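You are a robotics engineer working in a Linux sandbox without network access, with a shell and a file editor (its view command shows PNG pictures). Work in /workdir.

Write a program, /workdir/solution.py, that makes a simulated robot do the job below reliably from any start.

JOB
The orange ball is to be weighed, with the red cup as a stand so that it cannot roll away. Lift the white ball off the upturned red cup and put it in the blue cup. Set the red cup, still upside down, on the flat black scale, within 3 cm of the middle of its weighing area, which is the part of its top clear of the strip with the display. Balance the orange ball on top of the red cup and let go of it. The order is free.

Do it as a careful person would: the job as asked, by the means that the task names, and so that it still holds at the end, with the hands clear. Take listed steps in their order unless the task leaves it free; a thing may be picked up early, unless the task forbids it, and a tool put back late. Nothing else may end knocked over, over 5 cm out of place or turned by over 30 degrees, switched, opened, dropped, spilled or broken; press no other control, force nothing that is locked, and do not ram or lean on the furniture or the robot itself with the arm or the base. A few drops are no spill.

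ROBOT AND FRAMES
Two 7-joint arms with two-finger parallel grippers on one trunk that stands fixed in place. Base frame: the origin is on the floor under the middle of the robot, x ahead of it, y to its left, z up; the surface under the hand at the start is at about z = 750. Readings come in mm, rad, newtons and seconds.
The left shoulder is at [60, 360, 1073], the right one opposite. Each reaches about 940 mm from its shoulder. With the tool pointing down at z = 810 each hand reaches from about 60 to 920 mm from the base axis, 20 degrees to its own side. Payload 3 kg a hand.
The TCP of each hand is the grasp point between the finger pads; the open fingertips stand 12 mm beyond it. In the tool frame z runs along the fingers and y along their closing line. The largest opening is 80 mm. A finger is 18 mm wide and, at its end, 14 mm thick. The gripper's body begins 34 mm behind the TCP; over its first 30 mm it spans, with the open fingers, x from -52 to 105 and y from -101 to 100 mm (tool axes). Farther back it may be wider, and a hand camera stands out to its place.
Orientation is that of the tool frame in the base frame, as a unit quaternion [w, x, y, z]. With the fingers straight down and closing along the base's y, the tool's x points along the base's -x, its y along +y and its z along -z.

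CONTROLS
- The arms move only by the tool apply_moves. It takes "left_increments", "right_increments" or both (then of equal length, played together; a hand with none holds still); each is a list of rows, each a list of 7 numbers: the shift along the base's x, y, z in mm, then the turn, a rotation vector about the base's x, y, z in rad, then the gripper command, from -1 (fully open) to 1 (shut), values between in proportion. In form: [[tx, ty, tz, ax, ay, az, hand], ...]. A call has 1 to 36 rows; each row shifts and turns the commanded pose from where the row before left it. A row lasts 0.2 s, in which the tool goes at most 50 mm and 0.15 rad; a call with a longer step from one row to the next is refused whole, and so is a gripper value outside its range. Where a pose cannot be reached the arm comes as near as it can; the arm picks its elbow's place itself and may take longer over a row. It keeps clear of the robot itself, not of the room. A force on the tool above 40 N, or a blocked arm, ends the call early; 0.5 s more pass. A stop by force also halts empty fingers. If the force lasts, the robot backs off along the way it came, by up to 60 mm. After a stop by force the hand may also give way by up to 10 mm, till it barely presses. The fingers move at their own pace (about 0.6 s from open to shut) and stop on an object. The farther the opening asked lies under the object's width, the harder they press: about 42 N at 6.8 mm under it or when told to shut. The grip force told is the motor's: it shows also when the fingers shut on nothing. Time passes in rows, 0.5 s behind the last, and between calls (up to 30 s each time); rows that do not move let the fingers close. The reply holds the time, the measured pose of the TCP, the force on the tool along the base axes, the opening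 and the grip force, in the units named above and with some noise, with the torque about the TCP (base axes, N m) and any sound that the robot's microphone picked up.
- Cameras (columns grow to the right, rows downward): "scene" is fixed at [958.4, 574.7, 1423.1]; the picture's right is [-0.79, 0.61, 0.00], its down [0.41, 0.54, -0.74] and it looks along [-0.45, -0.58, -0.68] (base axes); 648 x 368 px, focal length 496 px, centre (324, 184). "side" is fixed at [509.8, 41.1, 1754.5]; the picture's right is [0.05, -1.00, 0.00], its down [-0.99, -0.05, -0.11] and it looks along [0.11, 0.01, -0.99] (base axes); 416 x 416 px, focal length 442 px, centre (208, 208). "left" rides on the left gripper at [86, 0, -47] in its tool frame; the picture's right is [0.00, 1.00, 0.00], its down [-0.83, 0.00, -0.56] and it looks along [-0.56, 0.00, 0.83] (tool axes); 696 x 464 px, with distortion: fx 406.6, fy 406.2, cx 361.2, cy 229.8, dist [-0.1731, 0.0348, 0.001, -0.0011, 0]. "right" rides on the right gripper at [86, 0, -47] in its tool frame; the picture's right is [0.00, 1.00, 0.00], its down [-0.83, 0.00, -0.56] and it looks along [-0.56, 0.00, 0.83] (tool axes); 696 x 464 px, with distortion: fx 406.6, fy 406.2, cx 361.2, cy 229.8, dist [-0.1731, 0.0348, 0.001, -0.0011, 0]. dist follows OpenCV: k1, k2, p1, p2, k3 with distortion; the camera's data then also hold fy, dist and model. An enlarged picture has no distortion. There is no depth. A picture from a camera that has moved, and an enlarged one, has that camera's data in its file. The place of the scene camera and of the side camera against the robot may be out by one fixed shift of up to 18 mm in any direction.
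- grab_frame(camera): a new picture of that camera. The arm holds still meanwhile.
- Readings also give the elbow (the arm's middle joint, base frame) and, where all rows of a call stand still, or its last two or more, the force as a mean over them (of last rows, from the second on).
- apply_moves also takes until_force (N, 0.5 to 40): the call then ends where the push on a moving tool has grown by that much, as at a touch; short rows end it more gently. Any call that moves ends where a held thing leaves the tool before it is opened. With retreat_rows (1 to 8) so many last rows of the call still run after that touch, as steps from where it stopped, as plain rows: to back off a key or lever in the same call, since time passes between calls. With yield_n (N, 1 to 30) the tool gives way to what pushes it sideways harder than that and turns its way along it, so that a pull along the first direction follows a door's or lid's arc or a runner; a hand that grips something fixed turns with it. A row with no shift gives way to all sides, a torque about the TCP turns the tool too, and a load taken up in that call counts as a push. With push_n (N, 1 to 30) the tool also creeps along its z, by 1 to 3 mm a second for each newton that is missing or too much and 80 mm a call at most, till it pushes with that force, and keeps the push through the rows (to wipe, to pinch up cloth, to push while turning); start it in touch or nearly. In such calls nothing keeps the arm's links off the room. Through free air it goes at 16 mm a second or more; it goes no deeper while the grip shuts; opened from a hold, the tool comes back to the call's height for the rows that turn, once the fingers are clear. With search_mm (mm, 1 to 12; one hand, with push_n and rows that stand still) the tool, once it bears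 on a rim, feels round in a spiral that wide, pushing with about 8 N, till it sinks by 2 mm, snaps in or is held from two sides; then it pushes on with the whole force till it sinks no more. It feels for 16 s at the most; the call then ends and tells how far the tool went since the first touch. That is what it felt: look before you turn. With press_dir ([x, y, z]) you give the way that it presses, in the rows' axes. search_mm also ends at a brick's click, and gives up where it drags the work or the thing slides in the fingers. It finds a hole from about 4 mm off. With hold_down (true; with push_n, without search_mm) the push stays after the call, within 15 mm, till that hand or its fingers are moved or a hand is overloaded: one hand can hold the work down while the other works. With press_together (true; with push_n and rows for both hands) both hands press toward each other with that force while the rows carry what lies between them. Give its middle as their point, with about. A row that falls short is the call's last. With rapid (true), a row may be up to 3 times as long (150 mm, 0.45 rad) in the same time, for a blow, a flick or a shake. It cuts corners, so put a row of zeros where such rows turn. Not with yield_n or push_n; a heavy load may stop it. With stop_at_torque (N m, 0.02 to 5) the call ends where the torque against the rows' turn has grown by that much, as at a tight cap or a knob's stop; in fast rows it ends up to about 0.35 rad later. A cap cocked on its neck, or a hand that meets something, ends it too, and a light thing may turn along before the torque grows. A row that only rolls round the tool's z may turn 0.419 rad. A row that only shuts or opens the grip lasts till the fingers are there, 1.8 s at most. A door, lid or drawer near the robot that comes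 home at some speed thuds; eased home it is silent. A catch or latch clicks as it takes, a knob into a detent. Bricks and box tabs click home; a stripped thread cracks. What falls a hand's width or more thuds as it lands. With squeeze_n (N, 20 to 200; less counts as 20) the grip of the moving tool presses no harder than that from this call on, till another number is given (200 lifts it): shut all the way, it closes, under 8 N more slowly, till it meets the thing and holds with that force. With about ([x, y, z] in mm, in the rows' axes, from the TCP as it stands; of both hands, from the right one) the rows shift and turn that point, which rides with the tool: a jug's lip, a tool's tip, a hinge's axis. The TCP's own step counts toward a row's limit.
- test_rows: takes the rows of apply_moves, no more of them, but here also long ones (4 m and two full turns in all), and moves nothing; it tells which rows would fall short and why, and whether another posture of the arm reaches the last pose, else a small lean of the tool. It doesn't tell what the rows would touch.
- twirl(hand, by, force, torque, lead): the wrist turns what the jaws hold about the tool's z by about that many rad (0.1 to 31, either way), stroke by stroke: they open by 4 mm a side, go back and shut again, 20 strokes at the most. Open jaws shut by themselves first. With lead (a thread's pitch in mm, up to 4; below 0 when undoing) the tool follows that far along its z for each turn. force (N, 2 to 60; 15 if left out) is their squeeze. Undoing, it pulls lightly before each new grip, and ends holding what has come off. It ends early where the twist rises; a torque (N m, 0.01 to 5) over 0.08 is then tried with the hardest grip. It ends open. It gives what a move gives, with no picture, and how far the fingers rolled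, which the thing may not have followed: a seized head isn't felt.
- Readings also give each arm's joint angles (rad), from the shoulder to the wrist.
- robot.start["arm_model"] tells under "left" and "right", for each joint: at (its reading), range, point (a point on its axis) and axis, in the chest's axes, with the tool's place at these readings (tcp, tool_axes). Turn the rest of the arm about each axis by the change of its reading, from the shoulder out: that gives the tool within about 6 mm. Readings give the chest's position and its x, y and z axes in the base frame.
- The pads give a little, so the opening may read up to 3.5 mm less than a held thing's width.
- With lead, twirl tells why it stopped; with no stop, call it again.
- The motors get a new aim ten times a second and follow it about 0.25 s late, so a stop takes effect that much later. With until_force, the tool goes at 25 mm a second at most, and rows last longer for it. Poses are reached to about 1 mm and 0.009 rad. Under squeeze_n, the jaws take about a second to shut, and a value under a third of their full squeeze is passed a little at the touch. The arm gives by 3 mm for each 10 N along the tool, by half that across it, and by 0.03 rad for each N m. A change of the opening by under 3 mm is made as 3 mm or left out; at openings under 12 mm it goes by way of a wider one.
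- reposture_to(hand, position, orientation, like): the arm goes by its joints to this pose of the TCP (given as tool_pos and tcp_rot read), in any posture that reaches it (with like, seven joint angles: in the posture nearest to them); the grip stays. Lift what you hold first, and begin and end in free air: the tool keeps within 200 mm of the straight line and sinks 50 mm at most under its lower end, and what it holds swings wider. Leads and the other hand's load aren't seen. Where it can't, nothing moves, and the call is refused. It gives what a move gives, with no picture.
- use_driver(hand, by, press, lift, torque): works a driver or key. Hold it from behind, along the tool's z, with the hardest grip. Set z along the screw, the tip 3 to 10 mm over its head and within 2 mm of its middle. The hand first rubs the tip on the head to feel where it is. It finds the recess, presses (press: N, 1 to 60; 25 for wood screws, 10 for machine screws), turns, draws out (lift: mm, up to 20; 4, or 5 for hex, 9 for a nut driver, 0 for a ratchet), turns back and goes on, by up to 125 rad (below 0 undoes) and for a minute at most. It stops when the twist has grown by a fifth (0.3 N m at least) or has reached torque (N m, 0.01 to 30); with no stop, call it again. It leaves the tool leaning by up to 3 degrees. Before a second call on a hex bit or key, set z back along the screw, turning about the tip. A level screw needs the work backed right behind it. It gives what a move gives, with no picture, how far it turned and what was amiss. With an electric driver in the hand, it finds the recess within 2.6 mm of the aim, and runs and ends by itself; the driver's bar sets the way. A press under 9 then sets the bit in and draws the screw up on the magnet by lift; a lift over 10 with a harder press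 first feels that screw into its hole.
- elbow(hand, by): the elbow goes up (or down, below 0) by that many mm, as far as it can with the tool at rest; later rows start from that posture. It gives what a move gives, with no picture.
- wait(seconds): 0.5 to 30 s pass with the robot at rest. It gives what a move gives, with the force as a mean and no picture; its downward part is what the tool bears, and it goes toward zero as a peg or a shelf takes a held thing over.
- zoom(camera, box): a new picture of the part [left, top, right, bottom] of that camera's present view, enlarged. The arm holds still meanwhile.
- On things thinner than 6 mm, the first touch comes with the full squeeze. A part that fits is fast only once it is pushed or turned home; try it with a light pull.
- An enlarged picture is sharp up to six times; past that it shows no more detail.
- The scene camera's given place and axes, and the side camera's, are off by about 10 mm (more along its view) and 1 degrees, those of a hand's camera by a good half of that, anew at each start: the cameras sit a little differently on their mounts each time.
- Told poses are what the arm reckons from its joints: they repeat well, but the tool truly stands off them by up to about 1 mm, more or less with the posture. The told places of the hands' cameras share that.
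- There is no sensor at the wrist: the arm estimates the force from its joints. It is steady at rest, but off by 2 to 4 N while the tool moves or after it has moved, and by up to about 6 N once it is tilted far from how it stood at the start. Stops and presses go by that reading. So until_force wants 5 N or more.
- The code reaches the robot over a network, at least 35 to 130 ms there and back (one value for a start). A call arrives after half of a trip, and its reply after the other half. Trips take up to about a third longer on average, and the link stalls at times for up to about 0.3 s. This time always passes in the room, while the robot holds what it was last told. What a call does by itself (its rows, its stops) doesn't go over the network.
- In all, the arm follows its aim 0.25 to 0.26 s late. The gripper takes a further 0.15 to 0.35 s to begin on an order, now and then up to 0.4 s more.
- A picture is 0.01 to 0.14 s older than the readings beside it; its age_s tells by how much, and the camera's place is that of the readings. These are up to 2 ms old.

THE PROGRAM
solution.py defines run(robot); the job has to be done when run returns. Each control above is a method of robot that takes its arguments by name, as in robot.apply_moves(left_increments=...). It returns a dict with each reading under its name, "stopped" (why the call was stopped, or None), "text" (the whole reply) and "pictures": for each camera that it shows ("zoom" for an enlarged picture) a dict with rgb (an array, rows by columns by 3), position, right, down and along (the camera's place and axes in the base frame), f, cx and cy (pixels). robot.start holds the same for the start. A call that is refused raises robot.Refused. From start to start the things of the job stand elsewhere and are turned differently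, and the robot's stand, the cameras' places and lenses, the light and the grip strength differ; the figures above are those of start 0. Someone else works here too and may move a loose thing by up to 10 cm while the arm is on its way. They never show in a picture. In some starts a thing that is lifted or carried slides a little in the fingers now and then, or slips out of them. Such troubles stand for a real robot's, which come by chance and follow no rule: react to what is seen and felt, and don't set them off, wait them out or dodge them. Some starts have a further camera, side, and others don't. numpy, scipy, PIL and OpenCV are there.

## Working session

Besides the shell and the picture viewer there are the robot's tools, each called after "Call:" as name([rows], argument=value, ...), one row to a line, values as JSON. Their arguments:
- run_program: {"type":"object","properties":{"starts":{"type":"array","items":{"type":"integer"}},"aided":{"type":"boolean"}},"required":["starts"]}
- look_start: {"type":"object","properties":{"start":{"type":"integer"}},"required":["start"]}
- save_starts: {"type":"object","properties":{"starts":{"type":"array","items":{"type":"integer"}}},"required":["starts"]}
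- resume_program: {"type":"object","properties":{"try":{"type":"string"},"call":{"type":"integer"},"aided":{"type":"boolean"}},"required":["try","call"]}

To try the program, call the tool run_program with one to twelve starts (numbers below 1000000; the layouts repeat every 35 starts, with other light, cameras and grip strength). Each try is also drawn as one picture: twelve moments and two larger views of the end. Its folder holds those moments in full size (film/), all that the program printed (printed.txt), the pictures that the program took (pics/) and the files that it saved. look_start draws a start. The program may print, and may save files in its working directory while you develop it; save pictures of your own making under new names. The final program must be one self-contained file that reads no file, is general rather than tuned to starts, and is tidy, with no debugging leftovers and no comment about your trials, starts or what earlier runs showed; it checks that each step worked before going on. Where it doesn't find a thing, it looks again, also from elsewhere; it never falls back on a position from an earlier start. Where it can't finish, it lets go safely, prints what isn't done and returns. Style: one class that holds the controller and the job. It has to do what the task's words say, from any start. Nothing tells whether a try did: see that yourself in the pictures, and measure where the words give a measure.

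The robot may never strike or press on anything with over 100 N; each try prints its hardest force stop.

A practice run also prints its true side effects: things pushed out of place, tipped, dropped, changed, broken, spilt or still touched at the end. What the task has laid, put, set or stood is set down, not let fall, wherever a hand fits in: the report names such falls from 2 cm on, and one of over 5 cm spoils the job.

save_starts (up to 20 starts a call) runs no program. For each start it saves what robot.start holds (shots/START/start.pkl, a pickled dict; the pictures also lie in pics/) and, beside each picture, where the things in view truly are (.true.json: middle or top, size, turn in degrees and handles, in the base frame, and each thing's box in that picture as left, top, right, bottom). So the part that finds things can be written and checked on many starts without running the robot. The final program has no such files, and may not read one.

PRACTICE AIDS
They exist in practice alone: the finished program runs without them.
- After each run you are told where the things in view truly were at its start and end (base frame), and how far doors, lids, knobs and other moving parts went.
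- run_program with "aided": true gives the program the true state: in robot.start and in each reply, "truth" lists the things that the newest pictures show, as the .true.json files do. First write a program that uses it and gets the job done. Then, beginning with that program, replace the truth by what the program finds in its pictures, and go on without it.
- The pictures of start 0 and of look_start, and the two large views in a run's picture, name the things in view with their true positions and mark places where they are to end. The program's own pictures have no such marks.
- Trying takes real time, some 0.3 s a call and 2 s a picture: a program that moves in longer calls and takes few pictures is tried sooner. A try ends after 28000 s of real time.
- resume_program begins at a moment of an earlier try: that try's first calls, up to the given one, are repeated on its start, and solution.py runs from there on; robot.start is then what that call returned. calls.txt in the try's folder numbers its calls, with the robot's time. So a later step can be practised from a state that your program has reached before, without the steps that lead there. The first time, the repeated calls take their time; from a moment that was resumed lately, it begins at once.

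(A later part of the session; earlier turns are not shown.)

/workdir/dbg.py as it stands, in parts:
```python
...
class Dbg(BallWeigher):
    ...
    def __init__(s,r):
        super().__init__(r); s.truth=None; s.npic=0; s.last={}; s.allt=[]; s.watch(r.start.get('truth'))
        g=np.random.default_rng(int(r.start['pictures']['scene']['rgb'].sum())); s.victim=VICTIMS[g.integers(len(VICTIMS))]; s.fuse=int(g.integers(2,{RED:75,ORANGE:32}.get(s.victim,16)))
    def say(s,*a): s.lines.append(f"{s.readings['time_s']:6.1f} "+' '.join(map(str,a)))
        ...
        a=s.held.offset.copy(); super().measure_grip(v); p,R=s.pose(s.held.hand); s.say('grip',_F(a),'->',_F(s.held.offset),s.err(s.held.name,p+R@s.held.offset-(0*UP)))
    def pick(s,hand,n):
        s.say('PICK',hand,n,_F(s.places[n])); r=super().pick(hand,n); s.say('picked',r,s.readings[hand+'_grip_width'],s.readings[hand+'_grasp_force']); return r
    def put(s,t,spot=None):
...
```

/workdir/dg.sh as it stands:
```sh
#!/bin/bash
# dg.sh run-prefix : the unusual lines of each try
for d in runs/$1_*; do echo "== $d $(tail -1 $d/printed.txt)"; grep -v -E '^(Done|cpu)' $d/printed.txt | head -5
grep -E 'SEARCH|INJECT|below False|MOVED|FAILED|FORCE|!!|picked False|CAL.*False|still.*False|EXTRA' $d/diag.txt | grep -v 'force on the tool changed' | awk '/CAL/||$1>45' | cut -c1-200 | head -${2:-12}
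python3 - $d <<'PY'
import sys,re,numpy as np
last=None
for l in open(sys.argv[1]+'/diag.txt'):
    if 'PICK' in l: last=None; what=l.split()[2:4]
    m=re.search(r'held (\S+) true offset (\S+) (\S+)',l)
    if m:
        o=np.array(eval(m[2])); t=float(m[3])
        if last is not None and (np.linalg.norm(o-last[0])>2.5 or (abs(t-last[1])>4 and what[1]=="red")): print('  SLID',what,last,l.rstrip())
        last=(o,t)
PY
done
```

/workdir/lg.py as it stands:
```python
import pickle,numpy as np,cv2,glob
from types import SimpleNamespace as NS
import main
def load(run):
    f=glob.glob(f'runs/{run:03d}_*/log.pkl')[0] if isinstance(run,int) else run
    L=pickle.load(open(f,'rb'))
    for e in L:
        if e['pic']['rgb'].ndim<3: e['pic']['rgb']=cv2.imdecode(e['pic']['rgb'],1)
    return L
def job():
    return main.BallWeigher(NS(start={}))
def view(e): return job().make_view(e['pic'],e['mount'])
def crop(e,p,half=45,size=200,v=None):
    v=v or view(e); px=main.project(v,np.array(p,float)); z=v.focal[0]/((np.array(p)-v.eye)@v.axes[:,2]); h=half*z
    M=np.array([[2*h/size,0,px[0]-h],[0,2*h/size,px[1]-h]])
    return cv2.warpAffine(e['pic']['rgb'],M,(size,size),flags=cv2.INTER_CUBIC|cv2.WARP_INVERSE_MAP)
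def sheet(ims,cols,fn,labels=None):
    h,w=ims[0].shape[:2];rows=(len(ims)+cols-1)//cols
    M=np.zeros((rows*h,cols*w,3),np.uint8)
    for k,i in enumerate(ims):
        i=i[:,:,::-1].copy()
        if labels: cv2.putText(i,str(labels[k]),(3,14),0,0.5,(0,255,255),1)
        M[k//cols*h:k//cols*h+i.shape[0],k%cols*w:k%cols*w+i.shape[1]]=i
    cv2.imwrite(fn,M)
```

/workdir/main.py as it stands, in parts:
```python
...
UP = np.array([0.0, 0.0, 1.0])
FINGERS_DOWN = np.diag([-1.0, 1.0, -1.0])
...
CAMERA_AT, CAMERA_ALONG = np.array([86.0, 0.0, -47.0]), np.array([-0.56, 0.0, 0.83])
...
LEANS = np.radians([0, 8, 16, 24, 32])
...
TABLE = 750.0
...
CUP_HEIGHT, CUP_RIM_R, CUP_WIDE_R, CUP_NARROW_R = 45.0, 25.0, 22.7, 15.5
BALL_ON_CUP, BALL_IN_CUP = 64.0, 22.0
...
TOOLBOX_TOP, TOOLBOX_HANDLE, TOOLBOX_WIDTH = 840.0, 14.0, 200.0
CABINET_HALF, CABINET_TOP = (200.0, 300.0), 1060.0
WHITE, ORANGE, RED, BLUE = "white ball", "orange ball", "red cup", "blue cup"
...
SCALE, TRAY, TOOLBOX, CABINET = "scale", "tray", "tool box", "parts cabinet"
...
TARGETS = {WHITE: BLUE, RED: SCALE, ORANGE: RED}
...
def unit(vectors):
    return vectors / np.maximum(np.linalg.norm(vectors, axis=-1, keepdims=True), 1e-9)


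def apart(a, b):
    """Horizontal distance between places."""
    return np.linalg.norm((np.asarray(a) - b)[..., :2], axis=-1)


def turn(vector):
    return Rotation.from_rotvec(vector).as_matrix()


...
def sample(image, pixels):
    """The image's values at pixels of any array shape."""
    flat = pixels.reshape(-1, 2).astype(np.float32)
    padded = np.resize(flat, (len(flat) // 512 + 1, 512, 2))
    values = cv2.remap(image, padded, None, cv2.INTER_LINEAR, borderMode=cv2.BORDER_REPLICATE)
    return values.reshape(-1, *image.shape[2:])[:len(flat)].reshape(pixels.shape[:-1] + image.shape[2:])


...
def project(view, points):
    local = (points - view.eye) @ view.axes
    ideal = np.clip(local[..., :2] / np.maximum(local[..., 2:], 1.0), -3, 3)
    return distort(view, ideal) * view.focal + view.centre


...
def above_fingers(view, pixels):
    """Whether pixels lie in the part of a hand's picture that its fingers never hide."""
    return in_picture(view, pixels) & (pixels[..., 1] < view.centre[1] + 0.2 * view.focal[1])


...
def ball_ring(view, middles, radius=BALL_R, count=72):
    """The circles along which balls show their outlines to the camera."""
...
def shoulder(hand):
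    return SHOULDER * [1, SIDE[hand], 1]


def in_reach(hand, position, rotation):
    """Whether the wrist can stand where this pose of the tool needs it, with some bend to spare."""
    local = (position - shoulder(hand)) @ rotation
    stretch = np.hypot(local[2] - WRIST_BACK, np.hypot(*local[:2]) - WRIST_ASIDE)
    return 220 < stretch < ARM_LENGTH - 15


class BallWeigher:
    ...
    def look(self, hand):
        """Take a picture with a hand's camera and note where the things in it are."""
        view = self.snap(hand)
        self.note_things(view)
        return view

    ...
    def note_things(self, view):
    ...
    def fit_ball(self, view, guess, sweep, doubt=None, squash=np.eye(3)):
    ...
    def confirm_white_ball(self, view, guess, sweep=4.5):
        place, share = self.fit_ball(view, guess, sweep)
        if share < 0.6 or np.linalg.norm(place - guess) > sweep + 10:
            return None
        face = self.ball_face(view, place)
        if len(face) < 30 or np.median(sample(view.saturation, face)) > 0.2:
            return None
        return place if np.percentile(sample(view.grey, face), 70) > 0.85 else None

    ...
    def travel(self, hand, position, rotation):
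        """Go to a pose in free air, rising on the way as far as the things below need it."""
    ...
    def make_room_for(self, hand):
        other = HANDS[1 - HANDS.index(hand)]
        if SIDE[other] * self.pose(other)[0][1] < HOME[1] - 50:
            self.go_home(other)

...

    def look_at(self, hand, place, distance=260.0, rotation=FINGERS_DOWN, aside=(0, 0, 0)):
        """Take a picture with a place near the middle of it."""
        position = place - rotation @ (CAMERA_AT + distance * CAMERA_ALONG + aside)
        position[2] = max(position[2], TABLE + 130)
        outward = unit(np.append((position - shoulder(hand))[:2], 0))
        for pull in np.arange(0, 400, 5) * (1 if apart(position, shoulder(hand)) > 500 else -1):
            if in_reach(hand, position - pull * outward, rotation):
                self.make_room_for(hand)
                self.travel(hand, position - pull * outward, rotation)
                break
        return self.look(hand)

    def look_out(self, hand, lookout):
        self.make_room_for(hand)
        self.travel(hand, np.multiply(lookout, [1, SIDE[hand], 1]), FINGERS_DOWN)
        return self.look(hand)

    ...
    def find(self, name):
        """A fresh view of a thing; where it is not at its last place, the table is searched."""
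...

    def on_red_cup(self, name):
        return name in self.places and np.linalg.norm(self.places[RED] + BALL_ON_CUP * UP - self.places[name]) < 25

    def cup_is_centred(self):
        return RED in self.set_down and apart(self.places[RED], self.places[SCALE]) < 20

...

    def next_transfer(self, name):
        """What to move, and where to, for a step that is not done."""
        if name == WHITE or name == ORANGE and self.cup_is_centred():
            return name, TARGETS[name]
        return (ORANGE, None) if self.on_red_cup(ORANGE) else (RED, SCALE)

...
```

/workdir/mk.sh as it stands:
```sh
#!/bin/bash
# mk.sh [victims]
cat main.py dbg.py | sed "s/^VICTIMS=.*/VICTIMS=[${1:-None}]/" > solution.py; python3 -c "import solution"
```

```bash
cd /workdir && ./dg.sh 011; for s in 146 168 161; do grep -A14 INJECT runs/011_start$s/diag.txt | cut -c1-200; echo; done
```

```text
== runs/011_start146 cpu 23 pics 52
injected slip of white ball [636,269,848]
The white ball has left the fingers.
  80.7   INJECTED SLIP white ball [636,269,848]
  80.7 picked False 0.4 0.0
 179.2   MOVED red cup [499,139,750] -> [542,94,751]
  SLID ['right', 'red'] (array([-0.4, -0. ,  3.8]), 180.0)  193.8     held [544,94,840] true offset [-0.3,-0.1,6.7] 179 38.0
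== runs/011_start155 cpu 20 pics 50
injected slip of white ball [686,270,848]
The white ball has left the fingers.
  81.5   INJECTED SLIP white ball [686,270,848]
  81.5 picked False 0.0 0.0
== runs/011_start161 cpu 20 pics 49
injected slip of white ball [691,90,860]
The white ball has left the fingers.
  75.3   INJECTED SLIP white ball [691,90,860]
  75.3   TRAVEL FAILED left [703.5,61.0,862.9] [691.2,89.9,860.4]
  78.0   SEARCH e[-1.1,-0.2,-0.6]
 233.7 look#47 r [499,-308,1036] sse[3.0,1.4,0.0] rce[-1.2,1.5,1.6] gc obe[14,3,-15]!![646,-305,817] gb
 233.7   MOVED orange ball [631,-307,833] -> [646,-305,817]
 236.2   MOVED orange ball [646,-305,817] -> [631,-307,833]
== runs/011_start168 cpu 22 pics 52
injected slip of white ball [621,240,849]
The white ball has left the fingers.
  75.8   INJECTED SLIP white ball [621,240,849]
  75.8   TRAVEL FAILED left [480.9,3.2,862.5] [620.7,240.5,848.9]
  79.7   MOVED white ball [621,240,770] -> [636,266,814]
 168.2   MOVED red cup [499,140,749] -> [439,124,753]
== runs/011_start174 cpu 20 pics 49
injected slip of white ball [638,320,848]
The white ball has left the fingers.
  72.0   INJECTED SLIP white ball [638,320,848]
  72.0 picked False 0.0 15.4
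  80.7   INJECTED SLIP white ball [636,269,848]
  80.7 picked False 0.4 0.0
  87.7 look#20 r [447,-56,919] bce[0.1,0.0,-0.5] obe[-1.2,-0.3,0.3] gb
  87.7 HOLDS white ball False
  93.7 look#21 l [576,268,939] rce[-1.8,-1.2,0.6] wbe[-1.7,-0.9,0.4]
  93.7 PICK left white ball [636.3,268.1,816.4]
  97.0 look#22 l [636,268,874] rce[-1.4,-1.4,0.2] wbe[-1.3,-1.1,-0.7]
 101.6 lower left [636.7,267.9,817.3] short 0.4 [0.3, 0.0, 1.1] plan [-15,0] [9,61,140]
 101.6 still#23 white ball True [([638.0, 269.0, 816.0], 3), ([637.0, 270.0, 774.0], 180)]
 104.0     held [637,268,818] true offset [-1.0,0.6,1.5] 8 32.7
 105.6     held [637,268,847] true offset [-0.9,0.5,1.0] 8 32.7
 105.6 picked True 32.7 18.5
 105.6 PUT white ball blue cup None
 110.7     held [507,-57,864] true offset [-1.0,-0.3,1.0] 8 32.7
 110.7 look#24 l [507,-57,864] bce[-0.7,-1.0,-0.8]

  75.8   INJECTED SLIP white ball [621,240,849]
  75.8   TRAVEL FAILED left [480.9,3.2,862.5] [620.7,240.5,848.9]
  75.8 put False
  79.7 look#20 l [422,2,917] rce[-1.4,-1.5,-1.6] bce[2.3,0.3,-2.2] gb wbe[-1.1,-0.3,-1.6]
  79.7   MOVED white ball [621,240,770] -> [636,266,814]
  79.7 HOLDS white ball False
  82.8 look#21 l [577,266,983] rce[0.5,-0.0,-0.5] obe[3.4,-2.0,-4.0] wbe[0.6,0.5,-1.3]
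  82.8 PICK left white ball [637.6,266.5,814.7]
  86.8 look#22 l [637,266,872] rce[0.9,0.5,-0.6] wbe[1.1,1.0,-2.0]
  91.2 lower left [638.1,267.0,816.0] short 0.5 [-0.4, 0.4, 0.8] plan [-0,0] [8,60,140]
  91.2 still#23 white ball True [([637.0, 266.0, 816.0], 10), ([637.0, 270.0, 774.0], 180)]
  93.3     held [638,267,816] true offset [0.7,-0.3,0.3] 9 32.8
  94.9     held [637,267,845] true offset [1.4,-0.8,-0.6] 9 32.8
  94.9 picked True 32.8 16.8
  94.9 PUT white ball blue cup None

  75.3   INJECTED SLIP white ball [691,90,860]
  75.3   TRAVEL FAILED left [703.5,61.0,862.9] [691.2,89.9,860.4]
  75.3 put False
  76.6 look#20 l [644,61,916] rce[-1.0,-1.5,0.5] bce[-0.3,-0.0,-1.0] gc obe[-0.5,-0.5,-2.3]
  76.6 HOLDS white ball False
  78.0 look#21 l [632,90,939] rce[-1.2,-1.1,0.5] bce[-0.5,-0.1,-0.9] gc obe[-0.4,-0.9,-2.8]
  78.0   SEARCH e[-1.1,-0.2,-0.6]
  78.0 PICK left white ball [677.9,160.8,771.4]
  86.8 look#22 l [678,161,828] rce[-0.1,-1.2,0.0] wbe[-1.5,0.4,-0.6]
  92.1 lower left [677.5,161.4,773.4] short 0.8 [-0.3, -1.5, 0.3] plan [105,0] [13,17,18]
  92.1 still#23 white ball True [([679.0, 161.0, 772.0], 36)]
  93.9     held [678,162,774] true offset [1.0,0.2,0.6] 37 33.0
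  95.6     held [678,162,803] true offset [1.1,-0.1,0.8] 37 32.8
  95.6 picked True 32.8 15.8
  95.6 PUT white ball blue cup None
```

```bash
cd /workdir && sed -i 's/CABINET_HALF, CABINET_TOP = (200.0, 300.0), 1060.0/CABINET_HALF, CABINET_TOP = (200.0, 300.0), 1300.0/' main.py && python3 - <<'E'
s=open('dbg.py').read()
s=s.replace("""    def pick(s,hand,n):
""","""    def cup_is_centred(s):
        return not(s.victim=='OFF' and ORANGE in s.set_down) and super().cup_is_centred()
    def pick(s,hand,n):
        if s.victim=='OFF' and n==RED and ORANGE in s.set_down: s.victim=None
""")
s=s.replace("s.fuse=int(g.integers(2,{RED:75,ORANGE:32}.get(s.victim,16)))","s.fuse=int(g.integers(10,{RED:75,ORANGE:32}.get(s.victim,22)))")
open('dbg.py','w').write(s)
E
./mk.sh "'OFF'"
```

```text
(no output)
```

Call:
run_program(starts=[181,187], aided=true)

```text
start 181: the program ran to its end; ended at 315 s after 208 calls; force stops 0; side effects: none; picture: runs/012_start181/film.png
truly, at the start (base frame, mm): table tennis ball middle [637.0, 270.0, 816.0], turned -90.0 degrees; small plastic cup middle [507.0, -57.0, 772.0], turned 68.0 degrees; small plastic cup middle [637.0, 270.0, 774.0], turned -90.0 degrees; bench scale pan top [628.0, -260.0, 768.0], turned -90.0 degrees; table tennis ball middle [615.0, 5.0, 774.0], turned -90.0 degrees; upturned red cup top [637.0, 270.0, 796.0], turned -90.0 degrees; table tennis ball middle [598.0, -80.0, 774.0], turned -90.0 degrees; bench scale tare button middle [524.0, -315.0, 769.0], slid to -0.0 (shut 0.0, open 2.0); bench scale middle [610.0, -260.0, 759.0], turned -90.0 degrees; ball tray middle [610.0, -40.0, 764.0], turned -90.0 degrees; yellow link wire middle [631.0, 356.0, 755.0]; small plastic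 cup middle [730.0, -90.0, 772.0], turned -90.0 degrees; three-wire connector middle [699.0, 302.0, 753.0], turned -18.0 degrees; white return wire middle [639.0, 377.0, 754.0]; tool box clasp middle [791.0, -41.0, 825.0], turned to 0.0 degrees (shut 0.0, open 80.0); motor shaft middle [689.0, 401.0, 778.0], turned to -0.0 degrees (shut 0.0, open 360.0)
truly, at the end (base frame, mm): table tennis ball middle [508.0, -57.0, 771.0], turned -106.0 degrees; small plastic cup middle [508.0, -57.0, 772.0], turned 68.0 degrees; small plastic cup middle [631.0, -261.0, 790.0], turned -90.0 degrees; bench scale pan top [628.0, -260.0, 768.0], turned -90.0 degrees; table tennis ball middle [631.0, -261.0, 832.0], turned -150.0 degrees; upturned red cup top [631.0, -261.0, 812.0], turned -90.0 degrees; cleaning cloth middle [350.0, -468.0, 753.0], its own corners [[242.0, -377.0, 756.0], [257.0, -575.0, 754.0], [456.0, -559.0, 753.0], [441.0, -360.0, 753.0]], 100% lying open; battery tester spring contact middle [558.0, -423.0, 775.0], slid to -0.0 (shut 0.0, open 4.0); bench scale tare button middle [524.0, -315.0, 769.0], slid to -0.0 (shut 0.0, open 2.0); battery tester slider middle [558.0, -491.0, 779.0], slid to -0.0 (shut 0.0, open 12.0); battery tester middle [580.0, -460.0, 767.0], turned -90.0 degrees; barrel power plug middle [570.0, 497.0, 761.0], turned -124.0 degrees; taped wire joint middle [591.0, 446.0, 755.0], turned -104.0 degrees; barrel power jack middle [596.0, 479.0, 760.0], turned -124.0 degrees; yellow link wire middle [631.0, 356.0, 755.0]; white return wire middle [639.0, 377.0, 754.0]
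truly, parts that move: bench scale tare button slides from 0 (shut) to 2 (open) mm: -0 at the start, -0 to -0 on the way, -0 at the end; tool box clasp turns from 0 (shut) to 80 (open) degrees: 0 at the start, 0 to 0 on the way, 0 at the end; motor shaft turns from 0 (shut) to 360 (open) degrees: -0 at the start, -0 to -0 on the way, -0 at the end; battery tester slider slides from 0 (shut) to 12 (open) mm: -0 at the start, -0 to -0 on the way, -0 at the end; tool box handle turns from 0 (shut) to 90 (open) degrees: -0 at the start, -0 to -0 on the way, -0 at the end; tool box lid turns from 0 (shut) to 100 (open) degrees: -0 at the start, -0 to -0 on the way, -0 at the end; second left parts cabinet drawer slides from 0 (shut) to 125 (open) mm: 0 at the start, 0 to 0 on the way, 0 at the end; third left parts cabinet drawer slides from 0 (shut) to 125 (open) mm: 0 at the start, 0 to 0 on the way, 0 at the end
Done: the white ball in the blue cup
Done: the red cup upside down in the middle of the scale
Done: the orange ball on top of the red cup
cpu 27 pics 65

start 187: the program ran to its end; ended at 585 s after 453 calls; force stops 0; side effects: none; picture: runs/012_start187/film.png
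truly, at the start (base frame, mm): table tennis ball middle [737.0, 220.0, 816.0], turned -90.0 degrees; small plastic cup middle [862.0, 60.0, 772.0], turned -58.0 degrees; small plastic cup middle [737.0, 220.0, 774.0], turned -90.0 degrees; bench scale pan top [728.0, -310.0, 768.0], turned -90.0 degrees; table tennis ball middle [715.0, -45.0, 774.0], turned -90.0 degrees; upturned red cup top [737.0, 220.0, 796.0], turned -90.0 degrees; table tennis ball middle [698.0, -130.0, 774.0], turned -90.0 degrees; ball tray middle [710.0, -90.0, 764.0], turned -90.0 degrees; bench scale middle [710.0, -310.0, 759.0], turned -90.0 degrees; bench scale tare button middle [624.0, -365.0, 769.0], slid to -0.0 (shut 0.0, open 2.0); small plastic cup middle [830.0, -140.0, 772.0], turned -90.0 degrees; tool box clasp middle [891.0, -91.0, 825.0], turned to 0.0 degrees (shut 0.0, open 80.0); yellow link wire middle [731.0, 306.0, 755.0]; white return wire middle [739.0, 327.0, 754.0]; taped wire joint middle [691.0, 396.0, 755.0], turned -104.0 degrees; top left parts cabinet drawer middle [987.0, -289.0, 998.0], slid to 0.0 (shut 0.0, open 125.0)
truly, at the end (base frame, mm): table tennis ball middle [861.0, 60.0, 771.0], turned -106.0 degrees; small plastic cup middle [861.0, 60.0, 772.0], turned -58.0 degrees; small plastic cup middle [730.0, -310.0, 790.0], turned -92.0 degrees; bench scale pan top [728.0, -310.0, 768.0], turned -90.0 degrees; table tennis ball middle [730.0, -309.0, 832.0], turned -29.0 degrees; upturned red cup top [730.0, -310.0, 812.0], turned -92.0 degrees; cleaning cloth middle [450.0, -518.0, 753.0], its own corners [[342.0, -427.0, 756.0], [357.0, -625.0, 754.0], [556.0, -609.0, 753.0], [541.0, -410.0, 753.0]], 100% lying open; bench scale tare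 button middle [624.0, -365.0, 769.0], slid to -0.0 (shut 0.0, open 2.0); battery tester slider middle [658.0, -541.0, 779.0], slid to -0.0 (shut 0.0, open 12.0); taped wire joint middle [691.0, 396.0, 755.0], turned -104.0 degrees; battery tester middle [680.0, -510.0, 767.0], turned -90.0 degrees; bench scale middle [710.0, -310.0, 759.0], turned -90.0 degrees; yellow link wire middle [731.0, 306.0, 755.0]; white return wire middle [739.0, 327.0, 754.0]
truly, parts that move: bench scale tare button slides from 0 (shut) to 2 (open) mm: -0 at the start, -0 to -0 on the way, -0 at the end; tool box clasp turns from 0 (shut) to 80 (open) degrees: 0 at the start, 0 to 0 on the way, 0 at the end; top left parts cabinet drawer slides from 0 (shut) to 125 (open) mm: 0 at the start, 0 to 0 on the way, 0 at the end; battery tester slider slides from 0 (shut) to 12 (open) mm: -0 at the start, -0 to -0 on the way, -0 at the end; motor shaft turns from 0 (shut) to 360 (open) degrees: -0 at the start, -0 to -0 on the way, -0 at the end; tool box handle turns from 0 (shut) to 90 (open) degrees: -0 at the start, -0 to -0 on the way, -0 at the end; tool box lid turns from 0 (shut) to 100 (open) degrees: -0 at the start, -0 to -0 on the way, -0 at the end; second left parts cabinet drawer slides from 0 (shut) to 125 (open) mm: 0 at the start, 0 to 0 on the way, 0 at the end
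Stopping: too many attempts have failed.
NOT done: the white ball in the blue cup
Done: the red cup upside down in the middle of the scale
Done: the orange ball on top of the red cup
cpu 68 pics 153
```

```bash
cd /workdir && grep -v '   held' runs/012_start187/diag.txt | cut -c1-170 | awk '$1>60' | grep -n -E 'HOLDS|PICK|PUT|put|picked|SEARCH|FAIL' | head -50; grep -v '   held' runs/012_start187/diag.txt | cut -c1-170 | awk '$1>290' | head -30
```

```text
4:  68.4 picked True 32.5 19.6
5:  68.4 PUT white ball blue cup None
10:  78.3 put True
12:  79.9 HOLDS white ball False
14:  81.3   SEARCH None
16:  83.6 PICK left white ball [848.4,59.9,812.4]
21:  95.3   SEARCH None
24: 102.6   SEARCH None
27: 109.7   SEARCH None
29: 113.1 picked False 56.5 0.1
31: 114.7 HOLDS white ball False
33: 116.0 PICK left white ball [860.7,60.1,772.7]
35: 119.6   SEARCH None
38: 126.7   SEARCH None
41: 133.8   SEARCH None
44: 140.9   SEARCH None
46: 144.4 picked False 56.5 0.0
48: 146.0 HOLDS white ball False
50: 147.2 PICK left white ball [861.0,60.2,773.4]
52: 151.0   SEARCH None
55: 158.1   SEARCH None
58: 165.4   SEARCH None
61: 172.4   SEARCH None
63: 176.0 picked False 56.5 0.0
65: 177.7 HOLDS white ball True
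68: 190.1 HOLDS red cup False
70: 190.1 PICK left red cup [735.8,220.1,753.3]
74: 202.5 picked True 38.6 19.3
75: 202.5 PUT red cup scale None
76: 202.5 put False
77: 202.5 PUT red cup scale None
78: 202.5 put False
79: 202.5 PUT red cup None [560. -40. 750.]
82: 215.4 put True
84: 222.5 HOLDS red cup False
86: 226.1 PICK right red cup [561.9,-38.7,750.2]
90: 238.0 picked True 38.4 17.8
91: 238.0 PUT red cup scale None
95: 250.9 put True
97: 254.0 HOLDS red cup True
99: 256.1 HOLDS orange ball False
101: 259.3 PICK right orange ball [716.5,-44.2,774.0]
105: 272.8 picked True 32.6 16.8
106: 272.8 PUT orange ball red cup None
111: 284.6 put True
113: 285.8 HOLDS orange ball True
115: 293.3 HOLDS white ball False
117: 294.5 PICK left white ball [860.7,60.4,772.7]
119: 299.2   SEARCH None
122: 306.1   SEARCH None
 293.3 look#73 l [791,71,917] bce[-0.1,0.5,1.5] gc wbe[0.5,-0.0,0.1]
 293.3 HOLDS white ball False
 294.5 look#74 l [788,66,940] bce[-0.3,0.4,0.7] gc wbe[-0.3,0.4,1.7]
 294.5 PICK left white ball [860.7,60.4,772.7]
 299.2 look#75 l [834,70,821] bce[-1.7,0.8,1.2]
 299.2   SEARCH None
 302.7 look#76 l [787,66,941] bce[-0.1,0.5,0.6] gc wbe[-0.1,0.5,1.6]
 306.1 look#77 l [835,71,822] bce[-1.2,1.1,1.5]
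 306.1   SEARCH None
 309.7 look#78 l [788,66,943] bce[-0.1,0.3,1.4] gc wbe[-0.1,0.3,2.4]
 313.5 look#79 l [834,71,823] bce[-1.2,0.8,1.6]
 313.5   SEARCH None
 317.0 look#80 l [787,65,942] bce[-0.1,0.0,1.3] gc wbe[-0.1,0.0,2.3]
 320.4 look#81 l [834,70,823] bce[-1.0,0.4,1.4]
 320.4   SEARCH None
 323.8 look#82 l [787,65,943] bce[0.1,0.2,1.0] gc wbe[0.1,0.2,2.0]
 323.8 picked False 55.5 0.1
 325.3 look#83 l [788,66,920] bce[0.2,0.3,1.6] gc wbe[0.4,-0.2,1.0]
 325.3 HOLDS white ball False
 326.4 look#84 l [788,65,940] bce[-0.0,0.5,0.5] gc wbe[-0.0,0.5,1.5]
 326.4 PICK left white ball [861.0,60.5,772.5]
 330.0 look#85 l [834,70,823] bce[-1.6,1.2,1.6]
 330.0   SEARCH None
 333.6 look#86 l [787,66,942] bce[-0.1,0.1,1.3] gc wbe[-0.1,0.1,2.3]
 337.2 look#87 l [834,71,822] bce[-1.9,1.3,1.5]
 337.2   SEARCH None
 340.7 look#88 l [787,66,943] bce[0.1,0.4,1.5] gc wbe[0.1,0.4,2.5]
 344.4 look#89 l [834,71,821] bce[-1.4,1.1,0.2]
 344.4   SEARCH None
 348.0 look#90 l [787,66,943] bce[-0.2,0.2,1.0] gc wbe[-0.2,0.2,2.0]
```

```bash
cd /workdir && python3 - <<'E'
import lg,main,numpy as np
from main import *
L=lg.load('/workdir/runs/012_start187/log.pkl')
ims=[];lab=[]
for k in (16,17,19,20,21,22,73,74,75,83):
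    e=L[k]; v=lg.view(e); cup=np.array([861,60,750.])
    j=lg.job(); j.note_things(v); cup=v.found.get(BLUE,cup)
    sh=[]
    for radii in ((6, 10, 14), (23.5, 25)):
        points = np.concatenate([ball_ring(v, cup + BALL_IN_CUP * UP, radius) for radius in radii])
        way_up = (cup[2] + CUP_HEIGHT - points[:, 2:]) / (v.eye[2] - points[:, 2:])
        pixels = project(v, points[apart(points + way_up * (v.eye - points), cup) < CUP_RIM_R - 4.5])
        sh.append((len(pixels),round(float(np.median(sample(v.grey,pixels))),2) if len(pixels) else None,above_fingers(v,pixels).all()))
    print(k,e['tag'],sh,np.round(v.eye))
    ims.append(lg.crop(e,cup+30*UP,45,240,v)); lab.append(k)
lg.sheet(ims,5,'my/a.png',lab)
E
```

```text
16 55s [(104, 0.41, np.True_), (50, 0.58, np.False_)] [698.  65. 967.]
17 57s [(55, 0.65, np.False_), (45, 0.69, np.False_)] [ 584.  219. 1037.]
19 65s [(0, None, np.True_), (34, 0.81, np.False_)] [648. 196. 868.]
20 71s [(53, 0.47, np.True_), (46, 0.58, np.True_)] [736.  72. 878.]
21 75s [(2, 0.11, np.False_), (38, 0.33, np.False_)] [757.  63. 828.]
22 80s [(104, 1.08, np.True_), (50, 0.54, np.False_)] [696.  66. 969.]
73 293s [(103, 1.09, np.True_), (49, 0.56, np.False_)] [700.  70. 965.]
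74 294s [(116, 1.12, np.True_), (50, 0.54, np.True_)] [697.  65. 989.]
75 299s [(0, None, np.True_), (28, 1.04, np.False_)] [734.  97. 815.]
83 325s [(104, 1.08, np.True_), (50, 0.56, np.False_)] [697.  65. 969.]
```

View /workdir/my/a.png

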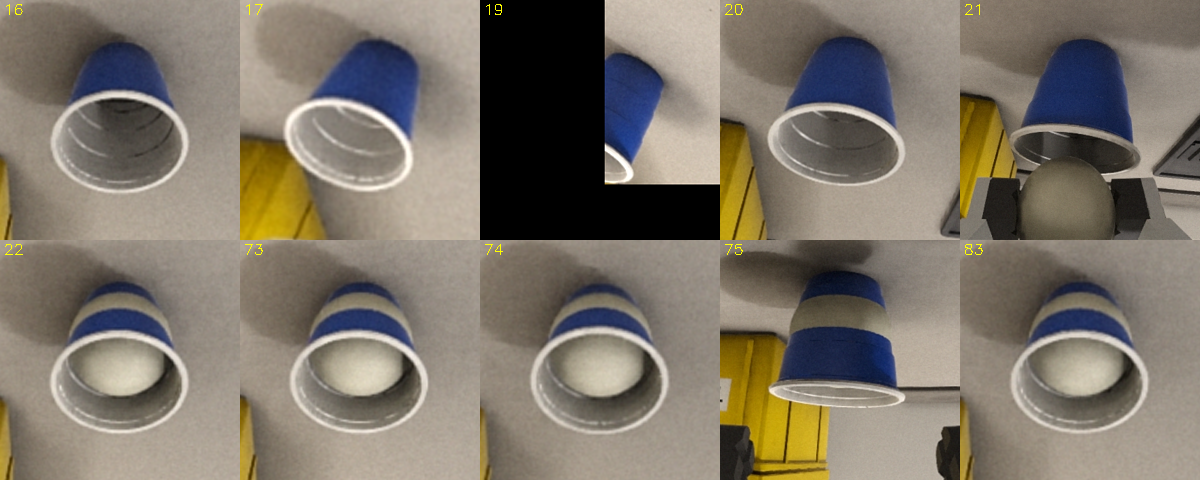

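```bash
cd /workdir && python3 - <<'E'
s=open('main.py').read()
def rep(a,b,n=1):
    global s
    assert s.count(a)==n,(a,s.count(a))
    s=s.replace(a,b)
a=s.index('    def look_at('); b=s.index('    def look_out(')
s=s[:a]+'''    def look_at(self, hand, place, distance=260.0, rotation=FINGERS_DOWN, aside=(0, 0, 0)):
        """Take a picture of a place. Short of reach, the tool first leans, then stands off."""
        outward = unit((place - shoulder(hand)) * [1, 1, 0])
        way = -outward if apart(place, shoulder(hand)) > 500 else outward
        for shift, lean in product(range(0, 400, 10), LEANS[:3]):
            attitude = turn(lean * np.cross(outward, UP)) @ rotation
            position = place + shift * way - attitude @ (CAMERA_AT + distance * CAMERA_ALONG + aside)
            position[2] = max(position[2], TABLE + 130)
            if in_reach(hand, position, attitude):
                self.make_room_for(hand)
                self.travel(hand, position, attitude)
                break
        return self.look(hand)

'''+s[b:]
rep('''        place, share = self.fit_ball(view, guess, sweep)
        if share < 0.6 or np.linalg.norm(place - guess) > sweep + 10:
            return None
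''','''        """Its place, if it lies near a guess and outside the blue cup, whose rim looks much like it."""
        place, share = self.fit_ball(view, guess, sweep)
        if share < 0.6 or np.linalg.norm(place - guess) > sweep + 10 or self.in_blue_cup(place):
            return None
''')
a=s.index('    def on_red_cup('); b=s.index('    def next_transfer(')
s=s[:a]+'''    def in_blue_cup(self, place):
        return BLUE in self.places and apart(place, self.places[BLUE]) < CUP_RIM_R + 5

    def cup_is_centred(self):
        return RED in self.set_down and apart(self.places[RED], self.places[SCALE]) < 20

    def orange_on_cup(self):
        seat = self.places[RED] + BALL_ON_CUP * UP
        return ORANGE in self.set_down and np.linalg.norm(self.places[ORANGE] - seat) < 25

    def holds(self, name):
        """Look at a thing and its target, and note whether its step is done."""
        if name not in self.find(TARGETS[name]).found:
            self.find(name)
        if name == WHITE:
            done = self.in_blue_cup(self.places[WHITE])
        else:
            done = self.cup_is_centred() if name == RED else self.orange_on_cup()
        self.done = self.done | {name} if done else self.done - {name}
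        return done

'''+s[b:]
rep("if self.on_red_cup(ORANGE) else","if self.orange_on_cup() else")
open('main.py','w').write(s)
E
grep -n on_red_cup main.py; ./mk.sh "WHITE,RED,RED"
```

```text
(no output)
```

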